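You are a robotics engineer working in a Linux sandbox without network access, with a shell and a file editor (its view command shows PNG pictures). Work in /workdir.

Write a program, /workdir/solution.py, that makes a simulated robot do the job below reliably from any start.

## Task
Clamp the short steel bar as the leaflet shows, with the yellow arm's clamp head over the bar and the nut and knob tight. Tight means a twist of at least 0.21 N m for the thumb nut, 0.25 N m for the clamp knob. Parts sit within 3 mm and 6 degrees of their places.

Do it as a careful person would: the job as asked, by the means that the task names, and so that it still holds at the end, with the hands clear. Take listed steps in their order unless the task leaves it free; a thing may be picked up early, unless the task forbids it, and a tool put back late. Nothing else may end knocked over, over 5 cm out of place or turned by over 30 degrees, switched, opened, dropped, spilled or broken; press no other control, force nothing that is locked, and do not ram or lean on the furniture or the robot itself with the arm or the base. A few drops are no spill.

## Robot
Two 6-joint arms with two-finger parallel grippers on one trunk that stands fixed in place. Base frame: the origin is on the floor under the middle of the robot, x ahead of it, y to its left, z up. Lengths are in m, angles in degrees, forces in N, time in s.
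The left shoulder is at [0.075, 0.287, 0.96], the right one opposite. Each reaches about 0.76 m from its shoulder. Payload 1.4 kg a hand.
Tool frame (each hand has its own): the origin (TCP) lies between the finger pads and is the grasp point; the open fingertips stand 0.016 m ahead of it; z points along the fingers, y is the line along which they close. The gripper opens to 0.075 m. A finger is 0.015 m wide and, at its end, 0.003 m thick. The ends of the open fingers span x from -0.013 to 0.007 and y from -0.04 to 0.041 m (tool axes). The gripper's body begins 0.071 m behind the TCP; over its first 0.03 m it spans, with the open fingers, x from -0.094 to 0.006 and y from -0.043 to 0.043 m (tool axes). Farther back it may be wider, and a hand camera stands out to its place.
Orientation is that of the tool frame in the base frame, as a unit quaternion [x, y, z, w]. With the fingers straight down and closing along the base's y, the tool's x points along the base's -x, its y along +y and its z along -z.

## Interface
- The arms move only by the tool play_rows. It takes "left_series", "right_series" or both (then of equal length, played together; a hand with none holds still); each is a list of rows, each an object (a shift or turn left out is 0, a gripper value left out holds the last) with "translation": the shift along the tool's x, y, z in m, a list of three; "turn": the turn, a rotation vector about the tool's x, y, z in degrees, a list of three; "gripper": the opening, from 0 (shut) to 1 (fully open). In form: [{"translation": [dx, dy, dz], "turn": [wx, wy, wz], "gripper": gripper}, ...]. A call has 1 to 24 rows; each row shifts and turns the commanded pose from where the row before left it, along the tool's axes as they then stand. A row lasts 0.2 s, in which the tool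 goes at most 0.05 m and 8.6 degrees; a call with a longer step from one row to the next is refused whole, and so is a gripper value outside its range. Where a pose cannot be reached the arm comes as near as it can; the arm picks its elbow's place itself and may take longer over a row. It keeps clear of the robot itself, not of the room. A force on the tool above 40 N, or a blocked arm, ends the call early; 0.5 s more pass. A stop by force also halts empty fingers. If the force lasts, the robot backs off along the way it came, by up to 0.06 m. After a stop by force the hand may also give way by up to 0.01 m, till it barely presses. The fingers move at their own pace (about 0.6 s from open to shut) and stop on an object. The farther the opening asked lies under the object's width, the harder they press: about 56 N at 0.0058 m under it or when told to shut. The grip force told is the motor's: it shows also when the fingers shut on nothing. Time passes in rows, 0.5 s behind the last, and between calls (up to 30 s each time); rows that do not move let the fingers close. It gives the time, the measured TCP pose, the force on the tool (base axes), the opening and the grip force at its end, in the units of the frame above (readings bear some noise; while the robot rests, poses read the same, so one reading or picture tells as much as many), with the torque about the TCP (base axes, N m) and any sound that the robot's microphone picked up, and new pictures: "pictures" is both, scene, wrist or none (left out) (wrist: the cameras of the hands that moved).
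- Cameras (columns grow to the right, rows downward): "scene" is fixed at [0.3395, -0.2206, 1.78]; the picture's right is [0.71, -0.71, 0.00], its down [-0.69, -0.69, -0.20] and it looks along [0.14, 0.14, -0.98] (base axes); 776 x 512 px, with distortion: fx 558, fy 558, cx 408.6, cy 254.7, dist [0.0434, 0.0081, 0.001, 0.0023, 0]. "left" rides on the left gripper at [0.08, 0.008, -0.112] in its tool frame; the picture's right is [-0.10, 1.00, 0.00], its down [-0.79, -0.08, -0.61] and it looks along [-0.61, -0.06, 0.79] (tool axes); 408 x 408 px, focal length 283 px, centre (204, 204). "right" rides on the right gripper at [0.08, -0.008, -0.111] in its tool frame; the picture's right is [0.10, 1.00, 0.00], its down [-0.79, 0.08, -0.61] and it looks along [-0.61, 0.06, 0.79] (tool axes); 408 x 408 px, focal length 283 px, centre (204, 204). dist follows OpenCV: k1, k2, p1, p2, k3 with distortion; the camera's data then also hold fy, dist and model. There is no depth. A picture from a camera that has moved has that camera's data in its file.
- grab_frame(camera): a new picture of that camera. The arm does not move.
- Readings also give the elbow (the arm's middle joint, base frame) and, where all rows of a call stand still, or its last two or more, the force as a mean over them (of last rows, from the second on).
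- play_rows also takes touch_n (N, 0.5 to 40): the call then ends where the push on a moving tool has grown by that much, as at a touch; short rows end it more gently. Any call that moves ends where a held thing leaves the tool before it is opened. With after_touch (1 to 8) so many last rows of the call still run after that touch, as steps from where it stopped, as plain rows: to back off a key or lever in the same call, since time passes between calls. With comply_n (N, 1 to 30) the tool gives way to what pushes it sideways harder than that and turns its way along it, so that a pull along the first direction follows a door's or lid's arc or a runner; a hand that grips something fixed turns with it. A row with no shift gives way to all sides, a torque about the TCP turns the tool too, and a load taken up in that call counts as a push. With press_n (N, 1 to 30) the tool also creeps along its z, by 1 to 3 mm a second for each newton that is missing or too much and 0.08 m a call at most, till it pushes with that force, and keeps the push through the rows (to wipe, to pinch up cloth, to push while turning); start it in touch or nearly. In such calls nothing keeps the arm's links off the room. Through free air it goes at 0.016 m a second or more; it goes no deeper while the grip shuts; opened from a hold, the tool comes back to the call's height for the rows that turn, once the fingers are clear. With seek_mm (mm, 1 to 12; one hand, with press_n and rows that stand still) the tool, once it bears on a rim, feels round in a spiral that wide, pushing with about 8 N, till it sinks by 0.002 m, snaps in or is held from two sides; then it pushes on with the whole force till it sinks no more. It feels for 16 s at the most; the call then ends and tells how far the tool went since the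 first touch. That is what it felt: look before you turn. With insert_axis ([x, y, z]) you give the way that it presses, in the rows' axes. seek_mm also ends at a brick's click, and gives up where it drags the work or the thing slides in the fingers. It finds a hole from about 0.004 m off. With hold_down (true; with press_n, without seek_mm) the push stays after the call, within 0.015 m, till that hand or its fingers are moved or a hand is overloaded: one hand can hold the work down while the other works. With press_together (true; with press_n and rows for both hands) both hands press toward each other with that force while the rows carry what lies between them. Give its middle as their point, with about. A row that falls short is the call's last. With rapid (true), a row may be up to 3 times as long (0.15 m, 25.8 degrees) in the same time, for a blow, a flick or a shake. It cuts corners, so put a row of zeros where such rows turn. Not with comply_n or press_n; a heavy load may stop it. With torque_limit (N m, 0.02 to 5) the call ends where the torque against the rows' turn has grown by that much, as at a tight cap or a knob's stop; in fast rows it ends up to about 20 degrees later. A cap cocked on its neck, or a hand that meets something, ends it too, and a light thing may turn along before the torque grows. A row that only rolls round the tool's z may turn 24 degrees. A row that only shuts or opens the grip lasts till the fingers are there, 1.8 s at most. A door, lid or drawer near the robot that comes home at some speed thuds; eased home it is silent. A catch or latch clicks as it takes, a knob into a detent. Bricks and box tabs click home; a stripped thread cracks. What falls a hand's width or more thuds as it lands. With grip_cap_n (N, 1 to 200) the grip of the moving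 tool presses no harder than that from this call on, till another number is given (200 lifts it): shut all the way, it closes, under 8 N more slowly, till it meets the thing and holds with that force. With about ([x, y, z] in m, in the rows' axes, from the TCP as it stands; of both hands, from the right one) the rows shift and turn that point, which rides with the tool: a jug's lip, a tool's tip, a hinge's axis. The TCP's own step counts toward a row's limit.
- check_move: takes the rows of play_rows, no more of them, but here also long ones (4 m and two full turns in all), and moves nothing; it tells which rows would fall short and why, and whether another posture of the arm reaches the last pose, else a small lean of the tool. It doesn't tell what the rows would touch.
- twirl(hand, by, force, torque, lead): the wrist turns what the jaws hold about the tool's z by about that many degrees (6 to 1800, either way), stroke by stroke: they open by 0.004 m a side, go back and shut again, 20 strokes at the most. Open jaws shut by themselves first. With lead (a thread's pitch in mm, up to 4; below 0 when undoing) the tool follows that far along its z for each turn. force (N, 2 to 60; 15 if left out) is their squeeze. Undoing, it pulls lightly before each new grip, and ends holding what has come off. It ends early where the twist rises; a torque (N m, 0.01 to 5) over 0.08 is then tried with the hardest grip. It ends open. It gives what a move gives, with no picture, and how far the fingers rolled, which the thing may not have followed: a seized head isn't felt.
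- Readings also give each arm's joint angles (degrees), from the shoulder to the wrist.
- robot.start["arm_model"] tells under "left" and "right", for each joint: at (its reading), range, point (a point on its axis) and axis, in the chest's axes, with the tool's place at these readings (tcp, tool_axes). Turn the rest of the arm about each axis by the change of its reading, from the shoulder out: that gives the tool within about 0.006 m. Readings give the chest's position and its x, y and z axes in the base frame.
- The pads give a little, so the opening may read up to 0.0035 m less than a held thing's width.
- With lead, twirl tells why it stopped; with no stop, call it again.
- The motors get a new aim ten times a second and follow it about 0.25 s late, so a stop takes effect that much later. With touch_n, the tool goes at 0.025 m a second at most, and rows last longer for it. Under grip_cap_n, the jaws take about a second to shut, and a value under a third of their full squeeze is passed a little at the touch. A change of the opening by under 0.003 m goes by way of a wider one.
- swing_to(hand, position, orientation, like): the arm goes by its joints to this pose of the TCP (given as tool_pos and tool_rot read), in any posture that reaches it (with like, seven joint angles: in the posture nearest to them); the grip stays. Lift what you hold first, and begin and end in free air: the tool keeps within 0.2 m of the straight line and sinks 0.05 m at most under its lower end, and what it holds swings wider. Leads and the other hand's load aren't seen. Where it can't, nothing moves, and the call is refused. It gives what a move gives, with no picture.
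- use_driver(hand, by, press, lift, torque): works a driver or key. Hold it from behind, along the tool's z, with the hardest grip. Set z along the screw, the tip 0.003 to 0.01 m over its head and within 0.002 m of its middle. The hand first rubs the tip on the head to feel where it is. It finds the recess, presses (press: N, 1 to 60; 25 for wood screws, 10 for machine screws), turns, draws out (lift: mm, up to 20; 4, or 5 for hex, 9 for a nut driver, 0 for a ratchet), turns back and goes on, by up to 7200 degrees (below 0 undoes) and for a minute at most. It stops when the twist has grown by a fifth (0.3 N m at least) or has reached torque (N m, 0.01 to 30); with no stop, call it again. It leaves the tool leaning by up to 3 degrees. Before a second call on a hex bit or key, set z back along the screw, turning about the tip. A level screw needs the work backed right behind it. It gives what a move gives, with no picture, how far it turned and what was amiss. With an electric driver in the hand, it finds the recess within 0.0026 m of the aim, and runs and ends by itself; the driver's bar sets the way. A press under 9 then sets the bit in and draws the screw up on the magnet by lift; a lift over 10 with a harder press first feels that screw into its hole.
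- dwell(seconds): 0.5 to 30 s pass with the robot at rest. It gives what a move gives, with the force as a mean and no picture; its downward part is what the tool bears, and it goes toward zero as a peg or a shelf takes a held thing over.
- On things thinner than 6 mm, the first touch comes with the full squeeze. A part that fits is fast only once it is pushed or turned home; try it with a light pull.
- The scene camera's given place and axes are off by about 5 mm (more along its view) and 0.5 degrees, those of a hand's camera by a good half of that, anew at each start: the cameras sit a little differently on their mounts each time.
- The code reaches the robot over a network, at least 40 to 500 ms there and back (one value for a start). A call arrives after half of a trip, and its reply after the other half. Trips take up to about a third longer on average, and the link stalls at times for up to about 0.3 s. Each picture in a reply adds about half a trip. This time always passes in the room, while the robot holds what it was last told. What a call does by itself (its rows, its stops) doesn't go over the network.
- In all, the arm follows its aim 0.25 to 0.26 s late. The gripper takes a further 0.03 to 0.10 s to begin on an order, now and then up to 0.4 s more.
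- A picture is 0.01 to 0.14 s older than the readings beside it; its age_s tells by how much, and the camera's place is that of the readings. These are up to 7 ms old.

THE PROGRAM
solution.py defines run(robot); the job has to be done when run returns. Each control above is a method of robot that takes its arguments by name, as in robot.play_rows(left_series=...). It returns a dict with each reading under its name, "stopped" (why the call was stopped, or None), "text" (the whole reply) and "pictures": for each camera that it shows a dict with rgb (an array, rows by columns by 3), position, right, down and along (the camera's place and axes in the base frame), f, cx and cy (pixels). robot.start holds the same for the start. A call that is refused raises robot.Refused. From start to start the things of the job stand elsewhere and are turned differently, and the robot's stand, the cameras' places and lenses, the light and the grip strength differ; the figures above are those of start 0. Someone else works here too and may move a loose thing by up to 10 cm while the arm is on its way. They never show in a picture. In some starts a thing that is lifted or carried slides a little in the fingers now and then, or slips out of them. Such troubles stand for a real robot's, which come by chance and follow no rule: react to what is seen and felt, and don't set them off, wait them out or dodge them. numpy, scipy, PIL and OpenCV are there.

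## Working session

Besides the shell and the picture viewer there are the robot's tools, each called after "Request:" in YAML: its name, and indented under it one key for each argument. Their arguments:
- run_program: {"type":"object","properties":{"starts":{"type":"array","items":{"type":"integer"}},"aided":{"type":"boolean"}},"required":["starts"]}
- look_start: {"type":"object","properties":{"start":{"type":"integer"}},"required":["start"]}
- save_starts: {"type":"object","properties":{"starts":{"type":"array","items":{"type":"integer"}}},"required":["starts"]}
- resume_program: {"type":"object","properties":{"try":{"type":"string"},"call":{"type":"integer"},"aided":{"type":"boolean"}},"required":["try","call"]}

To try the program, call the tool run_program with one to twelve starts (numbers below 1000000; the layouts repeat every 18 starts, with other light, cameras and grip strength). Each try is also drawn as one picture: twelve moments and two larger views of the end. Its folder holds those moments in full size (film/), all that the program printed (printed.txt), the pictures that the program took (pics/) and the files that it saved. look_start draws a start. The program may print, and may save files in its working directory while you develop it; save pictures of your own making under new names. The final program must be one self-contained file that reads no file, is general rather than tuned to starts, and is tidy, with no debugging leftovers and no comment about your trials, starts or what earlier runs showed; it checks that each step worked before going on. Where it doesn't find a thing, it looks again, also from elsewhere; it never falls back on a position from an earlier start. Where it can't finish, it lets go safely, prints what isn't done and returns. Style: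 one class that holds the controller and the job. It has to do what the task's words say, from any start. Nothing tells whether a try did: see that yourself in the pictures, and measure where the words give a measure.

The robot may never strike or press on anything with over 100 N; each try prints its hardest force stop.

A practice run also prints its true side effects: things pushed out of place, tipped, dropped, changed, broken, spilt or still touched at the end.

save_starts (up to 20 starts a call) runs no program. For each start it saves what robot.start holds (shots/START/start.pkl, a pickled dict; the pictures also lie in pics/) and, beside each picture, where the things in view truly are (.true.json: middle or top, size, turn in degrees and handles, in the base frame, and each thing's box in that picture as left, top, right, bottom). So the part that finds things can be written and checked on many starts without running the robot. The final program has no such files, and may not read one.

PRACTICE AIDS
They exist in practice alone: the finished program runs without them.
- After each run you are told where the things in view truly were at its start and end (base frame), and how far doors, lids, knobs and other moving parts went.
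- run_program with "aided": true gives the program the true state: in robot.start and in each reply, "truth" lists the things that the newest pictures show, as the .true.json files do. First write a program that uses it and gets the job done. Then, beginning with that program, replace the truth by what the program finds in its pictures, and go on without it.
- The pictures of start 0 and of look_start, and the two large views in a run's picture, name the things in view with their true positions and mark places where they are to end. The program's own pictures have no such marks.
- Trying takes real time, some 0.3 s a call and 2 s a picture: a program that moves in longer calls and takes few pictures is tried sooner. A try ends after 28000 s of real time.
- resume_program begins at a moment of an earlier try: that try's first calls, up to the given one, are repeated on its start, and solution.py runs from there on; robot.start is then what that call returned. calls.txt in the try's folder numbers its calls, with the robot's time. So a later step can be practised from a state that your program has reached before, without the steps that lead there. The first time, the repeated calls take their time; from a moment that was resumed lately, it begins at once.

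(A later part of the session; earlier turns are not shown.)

```bash
cd /workdir && sed -n 590,895p src/e_job.py
```

```text
        steps = np.array([twist_between(A, B) for A, B in zip(poses, poses[1:])])
        way = np.r_[0, np.cumsum(np.maximum(norm(steps[:, 3:], axis=1) / pace, norm(steps[:, :3], axis=1) / 7.5) + 1e-9)]
        count = int(way[-1] + 2) if way[-1] > 1 else 1
        speeds = np.minimum(1, np.minimum(np.arange(count) + 1, count - np.arange(count)) / 2)
        marks = np.r_[0, np.cumsum(speeds) / speeds.sum() * way[-1]]
        path = np.array([np.interp(marks, way, joint) for joint in np.array(path).T]).T
        drag, aims = np.zeros(6), []
        for before, angles in zip(path, path[1:]):
            drag = np.clip(drag + 3 * (angles - before) * FRICTION, -0.85 * FRICTION, 0.85 * FRICTION)
            aims.append(self.lead(hand, angles, force) + drag)
        hand.push = np.zeros(6)
        return self.play(hand, aims, **options)

    def line(self, hand, start, end):
        """Joint angles along a straight way of the tool."""
        twist = twist_between(start, end)
        count = 1 + int(max(norm(twist[3:]) / 20, norm(twist[:3]) / 5))
        return [self.angles(hand, twisted(start, twist * (i + 1) / count)) for i in range(count)]

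    def slide(self, hand, tool, pace=12, **options):
        return self.glide(hand, self.line(hand, self.tool(hand), tool), pace, **options)

    def route(self, hand, tool, opening, least):
        """Joint angles to a pose, no higher than what is in the way asks for; a load may also go round in front of it."""
        start, shoulder = self.tool(hand), self.shoulder(hand)
        load = carry(self.mount(hand) @ hand.held.seen, hand.held.part.kind.corners) if hand.held else None
        heights = np.arange(max(least, min(start[2, 3], tool[2, 3], 280)), 381, 12)
        ends = [np.abs(heights - T[2, 3]).argmin() for T in (start, tool)]
        first, last = (np.array([self.angles(hand, shift(z=h - T[2, 3]) @ T) for h in heights]) for T in (start, tool))
        count = 3 + int(np.abs(last - first).max() / 2.5)
        direct = frames(np.linspace(first, last, count).reshape(-1, 6))[-1]
        bow = np.sin(np.linspace(0, np.pi, count)).repeat(len(heights))[:, None, None] * (inv(shoulder) @ (shift(y=-1) - shift()))
        ways = []
        for aside in (0, 50, 100, 150) if hand.held else (0,):
            angles = np.clip(angles_for(direct + aside * bow), *RANGES.T)
            tools = shoulder @ frames(angles + self.errors[hand.row])[-1]
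            gaps = np.min([*self.gaps(hand, tools, opening, load=load), off_body(hand.shoulder @ frames(angles)[-1], opening)], 0)
            costs = tools[:, 2, 3] + 4 * np.maximum(24 - gaps, 0) ** 2 + aside / 10
            costs += 5 * np.maximum(-100 - tools[:, 1, 3], 0) * bool(hand.held)
            cost, levels = cheapest_way(costs.reshape(count, -1), *ends)
            ways.append((cost, levels, angles.reshape(count, -1, 6)[np.arange(count), levels]))
        _, levels, across = min(ways, key=lambda way: way[0])
        up, down = (self.line(hand, T, shift(z=heights[k] - T[2, 3]) @ T) for T, k in ((start, levels[0]), (tool, levels[-1])))
        return [*up, *across, *down[::-1], self.angles(hand, tool)]

    def travel(self, hand, tool, opening=None, parking=False):
        """Takes a hand over all that is in the way to a pose, slowly if it has a load; the other hand makes way first."""
        other = self.other(hand)
        if not other.parked and not parking:
            self.park(other)
        least = 0 if hand.held else 90 if self.frame else 280
        stops = self.route(hand, tool, max(hand.opening, opening or 0), least)
        return self.glide(hand, stops, 15 if hand.held else 42, opening=opening, picture=not parking)

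    def park(self, hand):
        """Takes an empty hand out of the way; one that catches on something opens and tries again."""
        for _ in range(3):
            if self.travel(hand, self.tool(hand, np.array([25 * hand.side, -5, 85, 93, 0, 0])), parking=True):
                hand.parked = True
                return
            self.let_go(hand, 75)
        raise Trouble(f"the {hand.name} hand does not come clear")

    def coax(self, hand, tool, force=0 * Z, **options):
        """One step toward a pose: a faint tremor, and more push for each joint that has stayed stuck."""
        before, target = hand.angles, self.angles(hand, tool)
        miss = target - before
        aim = self.lead(hand, target, force) + np.clip(0.5 * miss, -0.6 * FRICTION, 0.6 * FRICTION) + hand.push
        went = self.play(hand, [aim + 0.4 * FRICTION, aim - 0.3 * FRICTION, aim], **options)
        left = target - hand.angles
        stuck = np.abs(left - miss) < 0.3 * np.abs(miss)
        hand.push = np.clip(hand.push + 0.35 * left + stuck * 0.3 * FRICTION * np.tanh(left / 0.3),
                            -2 * FRICTION, 2 * FRICTION)
        return went

    def settle(self, hand, tool, level=0.7, upright=1.5, tries=8):
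        """Coaxes the sticky joints to a pose, to within so many mm on the level and upright."""
        for attempt in range(tries + 1):
            now = self.tool(hand)
            off = now[:3, 3] - tool[:3, 3]
            if norm(off[:2]) < level and abs(off[2]) < upright and norm(twist_between(now, tool)[:3]) < 1.2:
                return True
            if attempt == tries or not self.coax(hand, tool):
                return False

    def jaws(self, hand, opening, squeeze=200):
        self.take(self.robot.play_rows(**{hand.name + "_series": [{"gripper": float(np.clip(opening / 75, 0, 1))}]},
                                       pictures="none", grip_cap_n=squeeze))

    # ------------------------------------------------------------ picking

    def sight_load(self, hand):
        """Finds how the held part lies in the fingers."""
        self.check_grip(hand)
        held, view = hand.held, self.view(hand)
        pads, others = inv(self.mount(hand) @ held.taken) @ pose(at=PAD), self.surroundings(hand, load=False)
        same, slid = (fit(view, held.part.kind.solids, held.taken, spread(turn, move, pads), others,
                          self.camera(hand)[2, :3], search)
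                      for turn, move, search in (((0.5, 0.8, 0.5), 0.8, 0), ((1, 7, 1), (4, 0.5, 4), 5)))
        if same and slid and slid.merit > 1.25 * same.merit + 3 and slid.share > same.share:
            held.seen = held.taken = slid.pose
        elif same:
            held.seen = same.pose

    def descend(self, hand, part, hold, planned):
        """Lowers the tool by sight to a pose in a loose part's frame; False if the part has moved or the way is barred."""
        for height in (HOVER, 14, 0):
            if height < HOVER:
                self.slide(hand, shift(z=height + 3) @ part.pose @ hold)
                self.settle(hand, shift(z=height) @ part.pose @ hold, 2.5 if height else 1.2, 3 if height else 1.5)
                self.sight_fixture(hand)
            if (part.pose is not None and not self.track(hand, part, 6 if height == HOVER else 2)
                    and self.coverage(hand, part, inv(self.camera(hand)) @ part.pose).clear > 0.4):
                self.lose(part, part.pose)
            if part.pose is None or norm(twist_between(part.pose @ hold, planned) / np.repeat((15, 20), 3)) > 1:
                return False
            if height < HOVER and (self.tool(hand) - part.pose @ hold)[2, 3] > height + 8:
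                return False
        self.settle(hand, part.pose @ hold, 1.5, 1.5, tries=4)
        return True

    def approach(self, hand, part, hold, opening):
        """Takes the tool to a pose in a loose part's frame, or backs away and gives False."""
        planned = part.pose @ hold
        hand.shunned.append(planned)
        arrived = self.travel(hand, self.above(carry(part.pose, part.kind.middle)) @ planned, opening)
        self.scan(hand)
        if arrived and self.descend(hand, part, hold, planned):
            return True
        self.withdraw(hand)
        return False

    def withdraw(self, hand, picture=False):
        """Raises the hand from its work; a load that lies under the trunk is drawn out first."""
        start = self.tool(hand)
        point = carry(self.load(hand), hand.held.part.kind.middle) if hand.held else start[:3, 3]
        if hand.held and self.outward(point).any():
            for way in (0 * X, self.outward(point)):
                self.slide(hand, shift(*way + LOW * Z) @ start, 8)
        self.slide(hand, self.above(point) @ start, picture=picture)

    def pick(self, part, move):
        """Takes a part up as planned; False if that does not work out."""
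        hand, pads = move.hand, pose(at=PAD)
        if not self.approach(hand, part, move.turn @ move.grip.tool, min(move.grip.width + move.slack, 75)):
            return False
        self.jaws(hand, 0)
        home = part.pose @ move.turn
        miss = twist_between(self.tool(hand) @ pads, home @ move.grip.tool @ pads) * (0, 1, 0, 1, 0, 1)
        taken = inv(self.mount(hand)) @ twisted(pads, miss) @ inv(move.grip.tool @ pads)
        hand.held, part.pose = Record(part=part, grip=move.grip, home=home, taken=taken, seen=taken), None
        return self.lift(hand)

    def lift(self, hand):
        """Raises the held part; lets go of it if something holds it down."""
        angles, start = hand.angles, self.tool(hand)
        self.withdraw(hand, picture=True)
        self.sight_load(hand)
        if (self.tool(hand) - start)[2, 3] > HOVER / 3:
            return True
        self.play(hand, [angles] * 2)
        self.release(hand)
        return False

    def rake_plan(self, part):
        """The hand, its pose behind the part and the way that suit best for drawing a part out of a bad place."""
        kind, own = part.kind, (part.kind.solids, part.pose)
        corners, middle = carry(part.pose, kind.corners), carry(part.pose, kind.middle)
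        shapes = lattice(range(-30, 31, 6), range(11, 66, 3), range(-105, 106, 15))
        slants = np.array([pose(Z * yaw) @ pose(Y * (180 - lean)) @ pose(Z * roll) @ shift(z=-15) for yaw, lean, roll in shapes])
        options = []
        for angle in range(0, 360, 10):
            back = pose(Z * angle)[:3, 0]
            spot = middle + back * (((corners - middle) @ back).max() + 10)
            tools = pose(Z * angle, (*spot[:2], corners[:, 2].max() + 3)) @ slants
            ways = list(takewhile(lambda way: self.fits_at(part, shift(*way) @ part.pose, 0.5), -np.outer((0, 30, 65), back)))
            for hand in self.hands if len(ways) > 1 else []:
                costs = np.zeros(len(tools))
                for way in ways:
                    able = costs < np.inf
                    costs[able] = np.maximum(costs[able], self.costs(hand, shift(*way) @ tools[able], 0, middle + way, own, (-5, LOW, HOVER), 4))
                    if way.any() and costs.min() < np.inf:
                        later = min(self.grasps(taker, part, shift(*way) @ part.pose, 22).min() for taker in self.hands)
                        afar = min(norm((middle + way - self.shoulder(taker)[:3, 3])[:2]) for taker in self.hands)
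                        total = costs + np.abs(shapes[:, 0]) / 15 + min(later, 20 + afar / 8)
                        options.append(Record(cost=total.min(), hand=hand, way=way, tool=tools[total.argmin()]))
        if min((o.cost for o in options), default=np.inf) == np.inf:
            raise Trouble(f"no hand can take the {part.name} to its place")
        return min(options, key=lambda o: o.cost)

    def rake(self, part):
        """Hooks the shut fingers over a part's far edge and draws it along the bench."""
        plan = self.rake_plan(part)
        hand = plan.hand
        if self.approach(hand, part, inv(part.pose) @ plan.tool, 0):
            hooked = shift(z=-9) @ self.tool(hand)
            self.slide(hand, hooked, 2, force=-1.5 * Z)
            self.slide(hand, shift(*plan.way) @ hooked, 5, force=-1 * Z)
            self.withdraw(hand)
            self.lose(part, shift(*plan.way) @ part.pose)
            part.astray = True

    # ------------------------------------------------------------ placing

    def load(self, hand):
        """Where the held part is."""
        return self.camera(hand) @ hand.held.seen

    def holding(self, hand, where):
        """The tool's pose that has the held part at `where`."""
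        return where @ inv(self.mount(hand) @ hand.held.seen)

    def observe(self, hand):
        self.sight_fixture(hand)
        self.sight_load(hand)

    def poise(self, hand, where, level=0.6):
        """Brings the held part to a pose in free air near by, by sight."""
        off = (where - self.load(hand))[:3, 3]
        if norm(off) > 3:
            self.slide(hand, self.holding(hand, shift(z=1.5) @ where), 6)
        self.settle(hand, self.holding(hand, where), 1.5, 2)
        self.observe(hand)
        self.settle(hand, self.holding(hand, where), level, 1.5)

    def bring(self, hand, where):
        self.travel(hand, self.holding(hand, where))
        self.observe(hand)

    def height(self, hand, goal):
        return (self.load(hand) - goal)[2, 3]

    def scrub(self, hand, goal, depth, steps, press):
        """Presses the held part down lightly and urges it this way and that; True once it has sunk to a depth."""
        for step in range(steps):
            off = (self.load(hand) - goal)[:3, 3]
            if off[2] < depth:
                return True
            aside = pose(Z * 137.5 * step)[:3, 0] * 0.3 * step
            way = (aside - off) * (1, 1, 0)
            self.coax(hand, self.holding(hand, shift(*aside[:2], off[2] - 1) @ goal),
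                      (0.5 + 0.15 * step) * way / max(norm(way), 1) - (press + 0.2 * step) * Z)
        return self.height(hand, goal) < depth

    def hops(self, hand, goal):
        """The goal, and poses beside it where it may truly lie."""
        sight = pose(Z * heading((goal - self.camera(hand))[:3, 3]))
        return [shift(*carry(sight, (*hop, 0))) @ goal for hop in HOPS]

    def sink(self, hand, goal, mouth):
        """Lowers the held part into a close fit that begins so far above its goal; gives the goal as it was felt."""
        for hop, aim in enumerate(self.hops(hand, goal)):
            if hop:
                self.slide(hand, shift(z=5) @ self.tool(hand), 4)
                self.poise(hand, shift(z=mouth + 3) @ aim)
            self.slide(hand, self.holding(hand, shift(z=mouth - 5) @ aim), 2, force=-0.5 * Z)
            if self.scrub(hand, aim, mouth - 2.4, 6, 2):
                self.bear(hand, shift(*(self.load(hand) - goal)[:2, 3], max(mouth - 7, 0)) @ goal)
                if self.height(hand, goal) < mouth - 2.2:
                    return shift(*(self.load(hand) - goal)[:2, 3]) @ goal
        raise Stuck(f"the {hand.held.part.name} does not go in")

    def bear(self, hand, goal):
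        """Takes the held part the last of the way down."""
        self.slide(hand, self.holding(hand, shift(z=-2) @ goal), 3, force=-0.5 * Z)
        for push in (1, 2, 3, 4):
            if self.height(hand, goal) > 1:
                self.coax(hand, self.holding(hand, goal), -push * Z)
        self.observe(hand)

    def set_down(self, hand, goal):
        self.bring(hand, shift(z=22) @ goal)
        self.poise(hand, shift(z=4) @ goal, 1)
        self.bear(hand, goal)

    def insert(self, hand, goal, mouths, short=0):
        """Takes the held part through the mouths of its fits to its goal, or to so many mm short of it."""
        self.bring(hand, shift(z=mouths[0] + 22) @ goal)
        self.poise(hand, shift(z=mouths[0] + 3) @ goal)
        for mouth in mouths:
            goal = self.sink(hand, goal, mouth)
        for _ in range(3):
            if self.height(hand, goal) < short + 2.3:
                return
            self.bear(hand, goal)
        raise Stuck(f"the {hand.held.part.name} does not go home")

    def lay_bar(self, hand, goal):
        """Brings the bar down beside the end stop, then along to it, and into the vees."""
        self.bring(hand, shift(0, 6, 30) @ goal)
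        self.poise(hand, shift(0, 6, 4) @ goal, 1)
        self.poise(hand, shift(z=3) @ goal)
        self.bear(hand, goal)

    def put_back(self, hand):
        """Sets the held part down where it was taken from."""
        held = hand.held
        if not self.lift(hand):
            return
        if self.over_holder(held.home[:3, 3]) and held.home[2, 3] < 10:
            with suppress(Stuck):
                self.insert(hand, held.home, [HOLDER_TOP - held.home[2, 3]])
        else:
            self.set_down(hand, held.home)
        self.release(hand)
```

```bash
cd /workdir && ./ev 12; cat src/b_shapes.py
```

```text
== /workdir/runs/047_start450
<plan move(left lean10 w28 cost8.6 to<-245.0 -110.0 0.1 y30 t0> relay) 3.0s
#540  {'grip_cap_n': 200} <0.3 -3.2 174.5 y-112 t20> F [-0.4  0.3  0.2] w74.7  
CK end call 542 clock 1127.1 cpu 97
== /workdir/runs/047_start451
<rake_plan rake(right cost10.5 way[-15. -26.  -0.] <142.1 127.5 37.4 y165 t62>) 2.7s
<plan move(left lean-5 w25 cost7.1 to<-245.0 -110.0 -0.5 y30 t0> relay) 2.0s
<plan move(left lean-10 w28 cost4.5 to<-245.0 -110.0 0.1 y30 t0> relay) 3.3s
<pick False 1.7s
#703  {'grip_cap_n': 200} <-0.3 -7.1 163.1 y-91 t28> F [0.8 0.  1.1] w75.0  
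CK end call 705 clock 1485.5 cpu 137
== /workdir/runs/047_start452
<plan move(left lean-30 w25 cost12.0 to<-75.0 -66.6 13.4 y-90 t5> relay) 3.0s
<plan move(left lean15 w28 cost6.9 to<-75.0 -65.0 12.1 y120 t0> relay) 4.1s
#585  {'grip_cap_n': 200} <0.4 -3.3 175.0 y-90 t20> F [-1.7 -1.6 -0.8] w75.2  
CK end call 587 clock 1164.4 cpu 112
== /workdir/runs/047_start454
<rake_plan rake(right cost9.7 way[-11.3 -64.   -0. ] <128.5 143.3 40.0 y180 t50>) 3.4s
#39   <-323.3 -0.4 77.3 y-46 t26> F [-0.1  0.3 -0.3] w0.0 stopped in row 6 (right hand): the held thing left t
#41  {'grip_cap_n': 200} <-323.3 -0.9 77.3 y-46 t26> F [-1.3 -2.  -0.4] w74.6  
<plan move(left lean70 w45 cost12.6 to<-76.7 -67.9 14.7 y150 t15> relay) 10.4s
#334  {'grip_cap_n': 200} <-249.5 20.1 97.7 y-90 t24> F [-3.3 -7.5 -2.2] w74.9  
#474  {'grip_cap_n': 200} <111.0 64.9 29.1 y-120 t44> F [-0.9 -0.8  0.1] w44.2 stopped in row 1 (right hand): 
#476  {'grip_cap_n': 200} <110.3 62.0 85.7 y-119 t43> F [-0.8  0.2 -3.7] w74.9  
>put_back right @817
<pick False 1.1s
>put_back right @1198
#1199 right hand out of reach, approached as far as the arm can: row 1 (row 1: joint 4 at its end (1 is at the
<pick False 0.5s
Trouble the clamp knob was not found
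#1259  {'grip_cap_n': 200} <268.0 -8.5 80.6 y-173 t50> F [6.6 2.4 0.6] w74.7  
CK end call 1261 clock 2301.9 cpu 196
== /workdir/runs/047_start455
<plan move(left lean-20 w45 cost17.0 to<-135.0 -75.0 11.5 y0 t0> relay) 2.2s
<plan move(left lean-40 w28 cost7.1 to<-75.8 -66.3 14.8 y-30 t5> relay) 4.2s
#589  {'grip_cap_n': 200} <0.6 -1.9 176.7 y-108 t15> F [2.5 2.2 2.1] w75.0  
CK end call 591 clock 1104.8 cpu 108
== /workdir/runs/047_start457
<plan move(left lean0 w28 cost4.4 to<-75.0 -65.0 12.1 y30 t0> relay) 3.8s
<pick False 1.3s
#626  {'grip_cap_n': 200} <0.1 -5.9 171.1 y-94 t14> F [-5.7 -2.  -2. ] w74.8  
CK end call 628 clock 1289.3 cpu 105
== /workdir/runs/047_start461
<plan move(left lean5 w25 cost6.4 to<-135.0 -75.0 11.5 y0 t0> relay) 3.0s
<plan move(left lean-25 w64 cost8.5 to<-135.0 -75.0 12.1 y-90 t0> relay) 3.9s
#102  {'grip_cap_n': 200} <-132.5 -81.5 38.0 y90 t24> F [ 0.3 -0.2  0.1] w75.2  
#575  {'grip_cap_n': 200} <0.3 -4.4 170.7 y-95 t14> F [-0.4  0.1 -0.2] w75.1  
CK end call 577 clock 1195.5 cpu 107
== /workdir/runs/047_start462
<plan move(left lean-20 w45 cost5.5 to<-245.0 -110.0 -0.5 y30 t0> relay) 3.1s
<plan move(left lean-30 w64 cost6.6 to<-242.8 -106.2 3.6 y60 t15> relay) 4.0s
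#103  {'grip_cap_n': 200} <-244.0 -108.4 28.5 y-121 t14> F [ 1.8 -2.5  0.3] w74.9  
#590  {'grip_cap_n': 200} <-2.4 -5.7 172.4 y-114 t14> F [0.1 0.  0.7] w74.9  
CK end call 592 clock 1335.8 cpu 119
== /workdir/runs/047_start463
<rake_plan rake(right cost10.6 way[-10.3 -28.2  -0. ] <128.5 140.8 40.0 y176 t50>) 2.6s
<plan move(left lean-10 w45 cost6.0 to<-135.0 -75.0 11.5 y-0 t0> relay) 3.1s
<plan move(left lean-25 w25 cost13.8 to<-75.0 -65.0 11.5 y-90 t0> relay) 3.9s
<plan move(left lean0 w28 cost4.3 to<-135.0 -75.0 12.1 y-0 t0> relay) 3.7s
<pick False 1.5s
Trouble no hand can take the clamp knob to its place
#469  {'grip_cap_n': 200} <118.1 96.0 126.3 y-71 t49> F [-3.1 -1.4  0.3] w74.8  
CK end call 471 clock 1013.6 cpu 124
== /workdir/runs/047_start465
<plan move(left lean-15 w25 cost6.2 to<-133.5 -75.0 13.4 y0 t5> relay) 2.8s
<plan move(left lean-40 w45 cost8.2 to<-135.0 -76.6 12.6 y0 t5> relay) 3.5s
#558  {'grip_cap_n': 200} <0.4 -3.0 175.4 y-91 t15> F [3.9 2.6 1.3] w75.0  
CK end call 560 clock 1208.7 cpu 106
== /workdir/runs/047_start481
<rake_plan rake(right cost10.0 way[ 22.2 -61.1  -0. ] <113.1 138.6 38.1 y-124 t59>) 3.6s
<plan move(left lean-10 w45 cost6.0 to<-135.0 -75.0 11.5 y-0 t0> relay) 2.8s
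<plan move(left lean-20 w25 cost13.2 to<-75.0 -65.0 11.5 y-90 t0> relay) 3.4s
<plan move(left lean0 w28 cost4.3 to<-73.8 -64.3 14.8 y120 t5> relay) 4.2s
#615  {'grip_cap_n': 200} <0.2 -4.4 173.2 y-97 t15> F [5.1 3.  1.8] w75.1  
CK end call 617 clock 1214.2 cpu 129
== /workdir/runs/047_start483
<plan move(left lean-15 w25 cost6.3 to<-133.5 -75.0 13.4 y0 t5> relay) 2.5s
#31   <-133.5 -74.3 85.8 y-89 t28> F [ 0.1 -0.3 -0.3] w0.1 stopped in row 6 (right hand): the held thing left 
#33  {'grip_cap_n': 200} <-133.4 -74.0 86.1 y-89 t28> F [1.1 1.5 0.3] w74.8  
<plan move(left lean-40 w45 cost7.8 to<-135.0 -76.6 12.6 y0 t5> relay) 3.8s
#639  {'grip_cap_n': 200} <0.8 -3.9 175.1 y-95 t15> F [5.  3.4 2.4] w75.1  
CK end call 641 clock 1208.5 cpu 121
# ---------------------------------------------------------------- what the things look like
# The fixture's frame lies on the table under the clamp head's working place: x along the bridge, y toward it.
# A part's frame lies in the middle of its underside.

COLOURS = {"": (70, 85, 64), "plate": (95, 88, 73), "red": (138, 38, 20), "yellow": (175, 150, 8),
           "white": (175, 160, 135), "dark": (42, 40, 36), "steel": (140, 135, 113), "wood": (122, 88, 50),
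           "blue": (30, 60, 100), "orange": (185, 70, 20), "brass": (150, 110, 30), "cherry": (170, 43, 26),
           "hand": (45, 43, 40), "finger": (55, 52, 48), "hole": (0, 0, 0)}
PLATE_TOP, PARKED, PIN_HOLE, DOWEL, STUD = 12, -131, 115.2, -78, -110
HANDLE = (0, 55, 92)
STOP_TOP, HOLDER_TOP, CRADLE, VEES = 38, 32, 7.7, 30.4


def fixture_solids():
    solids = [box((-190, 90), (-135, 135), (0, PLATE_TOP), "plate", 4),
              box((-142.6, -57.7), (-115.3, -95.4), (11, 12.1), "dark"),
              turned([(3.5, 11), (3.5, 25), (2.5, 26)], "steel", (0, DOWEL), facets=16),
              turned([(3.85, 11), (3.85, 46), (2.85, 47)], "steel", (0, STUD), facets=16),
              box((-190, 90), (100.1, 130.3), (78.6, 104), "red", 4), disc(4.5, 104, "hole", (0, PIN_HOLE))]
    solids += [box(xs, (100.1, 130.3), (11, 79.6), "red", 4) for xs in ((-190, -160.3), (60.3, 90))]
    for x, y in lattice((-172.5, 72.5), (-117.5, 70)):
        solids += [turned([(8.3, 11), (8.3, 13)], "white", (x, y), facets=16),
                   solid([(x + 6.7 * np.cos(a), y + 6.7 * np.sin(a), z)
                          for a in np.radians(np.arange(40, 400, 60)) for z in (12, 17.6)], "dark")]
    for side in (-1, 1):
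        solids.append(box((24.3 * side, 27.9 * side), (99.9, 130.5), (79.6, 104.2), "white"))
        for y in (-38, 38):
            solids += [box((23.15 * side, 27.8 * side), (y - 17.7, y + 17.7), (11, 16.4), "plate"),
                       box((-27.8, 27.8), (y + 13.15 * side, y + 17.7 * side), (11, 16.4), "plate")]
    return solids


def carriage_solids(x=0):
    return [box((x - 23.9, x + 23.9), (91.5, 139), (71, 116.2), "yellow"), disc(4.5, 116.2, "hole", (x, PIN_HOLE)),
            box((x - 11.4, x + 11.4), (10, 100), (79.5, 101.4), "yellow"),
            turned([(19.8, 72.8), (19.8, 104.5)], "yellow", (x, 0), facets=32),
            turned([(11.85, 103.5), (11.85, 115.3), (10.35, 116.8)], "steel", (x, 0)), disc(8.4, 116.8, "hole", (x, 0))]


def finger_solids(opening, colour, pad=0):
    """Both fingers in the tool's frame, made thicker all round by `pad`."""
    levels = [(16.3 + pad, -6, 5.3, 3), (-13.3, -27.7, 7.6, 6.6), (-49.9, -45, 11.6, 17.7), (-70, -60, 14, 24)]
    return [solid([(x, side * (opening / 2 + y), z) for z, back, front, thick in pair
                   for x in (back - pad, front + pad) for y in (-pad, thick + pad)], colour, 2 + 50 * pad)
            for side in (-1, 1) for pair in zip(levels, levels[1:])]


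FIXTURE, CARRIAGE = fixture_solids(), carriage_solids()
BENCH = [box((-2000, 2000), (-2000, 2000), (-100, 0), "", 2000)]
BEAM = 170  # how far the robot's own trunk juts out over the bench
TRUNK = [box((-300, x), ys, (800, z), "hand", 2000)
         for x, ys, z in ((BEAM, (-437, 437), 860), (110, (235, 345), 1030), (110, (-345, -235), 1030))]
HAND = [box((-100, 115), (-70, 70), (-260, 20), "", 2000)]
STAGING = [(-75, -65), (-135, -75), (-165, -55), (-245, -110), (-330, -50), (145, -85), (145, 60)]
PALM = [box((-100, 14), (-75, 75), (-105, -63), "hand", 200)]
PAD = np.array([-1.5, 0, 8])
LEANS = range(-180, 180, 5)


def hand_balls(opening):
    """Balls (x, y, z, radius) that take in a hand with its camera and wrist, in the tool's frame."""
    fingers = [(x, side * (opening / 2 + thick / 2), z, radius)
               for z, back, front, thick, radius in ((15, -4.5, 4, 3, 2), (8, -10, 4.5, 4, 3), (0, -15, 4, 5, 4),
                                                     (-12, -23, 4, 7, 6), (-25, -28, 4, 11, 9), (-40, -33, 3, 15, 13))
               for x in np.linspace(back, front, 3) for side in (-1, 1)]
    fingers += [(x, side * (opening / 2 + 11), -57, 14) for x in range(-78, 6, 20) for side in (-1, 1)]
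    palm = [(*p, 18) for p in lattice(range(-80, 0, 24), (-28, 0, 28), (-80,))]
    stalk = [(x, 0, -120, 13) for x in (15, 40, 62)] + [(87, y, -120, 15) for y in (-7, 7)]
    wrist = [(-44, 0, z, radius) for z, radius in ((-115, 36), (-150, 44), (-190, 48), (-235, 48))]
    return np.array(fingers + palm + stalk + wrist)


def grip(point, closing, lean, width):
    """A way to hold a part: the pads at a point, closing along a heading or end to end, the fingers at a lean."""
    across = X * 90 if closing == "ends" else Z * (closing - 90)
    tool = pose(across, point) @ pose(Y * (180 - lean)) @ pose(at=-PAD)
    return Record(tool=tool, lean=lean, width=width, point=np.array(point, float))


def kind(colour, weight, solids, rests, styles, spin=None, reversible=False):
    """A kind of part: the ways it can lie on a level face, and the ways to hold it.

    It looks the same after a half turn, after any turn about its axis `spin`, and upside down if it is reversible."""
    corners = np.vstack([s.corners for s in solids])
    low, high = corners.min(0), corners.max(0)
    middle = pose(at=(low + high) / 2)
    turns = [pose(), pose(Z * 180)] if spin is None else [pose(spin * angle) for angle in range(0, 360, 10)]
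    turns = np.array([middle @ turn @ pose(X * flip) @ inv(middle) for flip in (0, 180)[:1 + reversible] for turn in turns])
    rests = [shift(z=-carry(pose(turn), corners)[:, 2].min()) @ pose(turn) for turn in rests]
    grips = [grip(point, closing, lean, width) for point, closing, width in styles for lean in LEANS]
    return Record(colour=colour, weight=weight, solids=solids, turns=turns, rests=rests, grips=grips, corners=corners,
                  tools=turns @ np.reshape([g.tool for g in grips], (-1, 1, 4, 4)), middle=middle[:3, 3], size=high - low,
                  coloured=[s for s in solids if s.colour == colour], round=spin is Z, contrast=0.5 if colour == "steel" else 1)


def part_kinds():
    vee = [solid([(side * x, y, z) for y in (-12.2, 12.2)
                  for x, z in ((0, 0.5), (22.2, 0.5), (22.2, 29.9), (17.6, 29.9), (0, 12.3))], "blue", 2) for side in (-1, 1)]
    stop = [box((-14, 14), (-32, 32), (0, 26), "orange", 2)] + [disc(4.9, z, "hole", (0, y)) for y in (-16, 16) for z in (0.25, 26)]
    nut = [turned([(13.7, 4.2), (13.7, 15)], "brass"), turned([(8.6, 0), (8.6, 4.5)], "brass"),
           disc(4.4, 15, "hole"), disc(4.6, 0.25, "hole")]
    bar = [turned([(11.7, -60), (12.7, -59), (12.7, 59), (11.7, 60)], "steel", (0, 12.5), lying=True)]
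    pin = [turned([(9.8, 30), (10.8, 31), (10.8, 48), (8.8, 50)], "cherry"),
           turned([(2.9, 0), (3.9, 1.5), (3.9, 31)], "steel", facets=16)]
    ram = [turned([(6, 0), (7, 1), (7, 71), (6, 72)], "steel", facets=16)]
    knob = [turned([(20, 0), (20, 20)], "dark", facets=32), turned([(18.8, 19), (18.8, 27.3)], "dark", facets=32),
            disc(12.5, 0.25, "hole")]
    cradle = [box((-6.3, 6.3), (-35, 35), (0, 4), "wood")]
    for ys in ((-46, -34), (34, 46)):
        cradle += [box(xs, ys, (0, top), "wood") for xs, top in (((-19, -11), 12), ((-11, 11), 7.5), ((11, 19), 12))]
    upright, side, end, over = 0 * X, X * 90, Y * 90, X * 180
    return {"vee block": kind("blue", 1.8, vee, [upright, side, end, over],
                              [((0, 0, 18), 0, 45), ((0, 0, 13), 0, 45), ((14, 0, 18), 90, 25), ((-14, 0, 18), 90, 25)]),
            "end stop": kind("orange", 2.0, stop, [upright, side, end],
                             [((0, 0, 15), 0, 28), ((0, 16, 17), 0, 28), ((0, -16, 17), 0, 28), ((0, 0, 17), 90, 64)],
                             reversible=True),
            "thumb nut": kind("brass", 0.6, nut, [upright, side, over],
                              [((0, 0, z), 0, 27) for z in (11.5, 15, 3.5)] + [((0, 0, 7.5), "ends", 15)], Z),
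            "steel bar": kind("steel", 4.5, bar, [upright], [((0, 0, 12.5), 0, 25)], Y, reversible=True),
            "index pin": kind("cherry", 0.3, pin, [side, over, upright],
                              [((0, 0, z), 0, 22) for z in (43, 37)] + [((0, 0, 25), "ends", 50)], Z),
            "ram": kind("steel", 0.8, ram, [side, upright], [((0, y, 66), 0, 14) for y in (0, 4)], Z, reversible=True),
            "clamp knob": kind("dark", 0.6, knob, [upright, side, over],
                               [((0, 0, z), 0, 40) for z in (14, 24)] + [((0, 0, 13.6), "ends", 27)], Z),
            "holder": kind("wood", 0, [box((-50, 50), (-16, 16), (0, HOLDER_TOP), "wood")], [upright], []),
            "cradle": kind("wood", 0, cradle, [upright], [])}


def restings(kind, rests, point, step):
    """The poses of a part that lies in one of some ways over a point of a level face, its heading in steps."""
    for rest in rests:
        upright = abs(rest[2, 2]) > 0.9
        for yaw in [0] if kind.round and upright else range(0, 180 if upright else 360, step):
            where = pose(Z * yaw) @ rest
            yield shift(*(point - carry(where, kind.middle))[:2], point[2]) @ where
```

```bash
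cd /workdir && grep -n "CHECKPOINT\|^ *>\(pick\|put_back\|start_thread\|rake\|identify\|search\|turn_till\|confirm\)\|<plan\|Stuck\|Dropped\|Trouble\|stopped in" runs/047_start454/out.txt | cut -c1-200 | head -150
```

```text
26:=== CHECKPOINT fixture_found call 4 clock 15.8 cpu 6
28: >search thumb nut @4
29: >search clamp knob @4
30: >rake clamp knob @4
31:  >rake_plan clamp knob @4
45: >search clamp knob @20
52:  >identify clamp knob @21
72:=== CHECKPOINT parts_within_reach call 26 clock 75.4 cpu 15
74: >search vee block @26
76: <plan move(right lean25 w45 cost2.7 to<0.0 38.0 12.0 y180 t0> direct) 0.2s
77: >pick vee block move(right lean25 w45 cost2.7 to<0.0 38.0 12.0 y180 t0> direct) @26
90:   #39 play_rows  <-323.3 -0.4 77.3 y-46 t26> F [-0.1  0.3 -0.3] w0.0 stopped in row 6 (right hand): the held thing left the tool; the commanded pose is now the measured one stopped in row 6 (right
96: >search vee block @42
97:  >identify vee block @42
119: <plan move(left lean70 w45 cost12.6 to<-76.7 -67.9 14.7 y150 t15> relay) 10.4s
120: >pick vee block move(left lean70 w45 cost12.6 to<-76.7 -67.9 14.7 y150 t15> relay) @48
151: >search vee block @75
158:  >identify vee block @76
179: <plan move(right lean35 w45 cost3.0 to<0.0 38.0 12.0 y180 t0> direct) 0.1s
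180: >pick vee block move(right lean35 w45 cost3.0 to<0.0 38.0 12.0 y180 t0> direct) @80
213: >confirm right vee block <0.0 38.0 12.0 y180 t0> @102
217:=== CHECKPOINT far_vee_block_in_its_pocket call 102 clock 243.0 cpu 48
219: >search vee block @102
221: <plan move(right lean-10 w25 cost2.9 to<0.0 -38.0 12.0 y0 t0> direct) 0.2s
222: >pick vee block move(right lean-10 w25 cost2.9 to<0.0 -38.0 12.0 y0 t0> direct) @102
255: >confirm right vee block <0.0 -38.0 12.0 y0 t0> @128
259:=== CHECKPOINT near_vee_block_in_its_pocket call 128 clock 285.5 cpu 53
261: >search end stop @128
263: <plan move(right lean40 w28 cost4.2 to<0.0 -94.0 12.0 y180 t0> direct) 0.2s
264: >pick end stop move(right lean40 w28 cost4.2 to<0.0 -94.0 12.0 y180 t0> direct) @128
307: >confirm right end stop <0.0 -94.0 12.0 y180 t0> @177
311:=== CHECKPOINT end_stop_on_its_stud_and_dowel call 177 clock 364.2 cpu 61
314:  >search thumb nut @177
316:  <plan move(right lean25 w27 cost1.9 to<0.0 -110.0 45.4 y-160 t0> direct) 0.4s
317:  >pick thumb nut move(right lean25 w27 cost1.9 to<0.0 -110.0 45.4 y-160 t0> direct) @177
333:  >start_thread right <0.0 -110.0 45.4 y-160 t0> @190
348:  >confirm right thumb nut <0.0 -110.0 45.4 y-160 t0> @204
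354: >turn_till fn thumb nut stroke(right cost2.4 sweep160 <-1.1 1.9 22.8 y120 t5>) 38.30 4000 @204
443:  #302 play_rows {'torque_limit': 0.2} <-2.6 -111.9 62.0 y-137 t6> F [-4.2 -1.5 -0.6] w26.1 stopped in row 16 (right hand): the torque grew by the amount asked; the commanded pose is now the measu
450: >turn_till fn thumb nut stroke(right cost11.6 sweep30 <0.5 2.8 22.6 y80 t10>) 38.30 800 @306
476:=== CHECKPOINT thumb_nut_tight call 323 clock 727.5 cpu 82
478: >search steel bar @323
480: <plan move(right lean-160 w25 cost1.4 to<-0.0 -2.0 55.4 y180 t0> direct) 0.1s
481: >pick steel bar move(right lean-160 w25 cost1.4 to<-0.0 -2.0 55.4 y180 t0> direct) @323
498: >search steel bar @335
499:  >identify steel bar @335
521: <plan move(left lean-5 w25 cost3.2 to<2.2 -2.0 30.6 y0 t10> direct) 0.1s
522: >pick steel bar move(left lean-5 w25 cost3.2 to<2.2 -2.0 30.6 y0 t10> direct) @340
559: >confirm left steel bar <2.2 -2.0 30.6 y0 t10> @385
563:=== CHECKPOINT bar_in_the_vees_at_the_stop call 385 clock 844.6 cpu 97
588:=== CHECKPOINT clamp_arm_between_its_marks call 401 clock 877.9 cpu 103
590: >search index pin @401
592: <plan move(right lean45 w22 cost5.1 to<0.7 115.2 86.2 y170 t0> direct) 0.1s
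593: >pick index pin move(right lean45 w22 cost5.1 to<0.7 115.2 86.2 y170 t0> direct) @401
635: >confirm right index pin <0.7 115.2 86.2 y170 t0> @428
639:=== CHECKPOINT index_pin_in call 428 clock 920.7 cpu 108
641: >search ram @428
643: <plan move(right lean35 w14 cost3.8 to<0.7 0.0 62.4 y180 t0> direct) 0.4s
644: >pick ram move(right lean35 w14 cost3.8 to<0.7 0.0 62.4 y180 t0> direct) @428
680: >confirm right ram <0.7 0.0 55.4 y180 t0> @456
684:=== CHECKPOINT ram_in_the_clamp_head call 456 clock 967.2 cpu 113
687:  >search clamp knob @456
689:  <plan move(right lean45 w40 cost4.3 to<0.7 0.0 113.6 y-150 t0> direct) 0.2s
690:  >pick clamp knob move(right lean45 w40 cost4.3 to<0.7 0.0 113.6 y-150 t0> direct) @456
701:   #474 play_rows {'grip_cap_n': 200} <111.0 64.9 29.1 y-120 t44> F [-0.9 -0.8  0.1] w44.2 stopped in row 1 (right hand): the force on the tool passed its limit at 40 N (the readings are from afte
705:  >search clamp knob @477
712:   >identify clamp knob @478
728:  <plan move(right lean40 w40 cost4.4 to<0.7 0.0 113.6 y-150 t0> direct) 0.2s
729:  >pick clamp knob move(right lean40 w40 cost4.4 to<0.7 0.0 113.6 y-150 t0> direct) @481
745:  >start_thread right <0.7 0.0 113.6 y-150 t0> @508
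837:  >put_back right @817
855:  >search clamp knob @846
857:  <plan move(right lean50 w40 cost6.8 to<0.7 0.0 113.6 y-150 t0> direct) 11.8s
858:  >pick clamp knob move(right lean50 w40 cost6.8 to<0.7 0.0 113.6 y-150 t0> direct) @846
866:  >search clamp knob @858
873:   >identify clamp knob @859
889:  <plan move(right lean30 w40 cost5.6 to<0.7 0.0 113.6 y-150 t0> direct) 0.2s
890:  >pick clamp knob move(right lean30 w40 cost5.6 to<0.7 0.0 113.6 y-150 t0> direct) @862
906:  >start_thread right <0.7 0.0 113.6 y-150 t0> @889
998:  >put_back right @1198
1006:  >search clamp knob @1205
1008:  <plan move(right lean50 w40 cost3.8 to<0.7 0.0 113.6 y-150 t0> direct) 0.2s
1009:  >pick clamp knob move(right lean50 w40 cost3.8 to<0.7 0.0 113.6 y-150 t0> direct) @1205
1014:  >search clamp knob @1207
1034:   >identify clamp knob @1211
1185:Trouble the clamp knob was not found
1190:=== CHECKPOINT end call 1261 clock 2301.9 cpu 196
```

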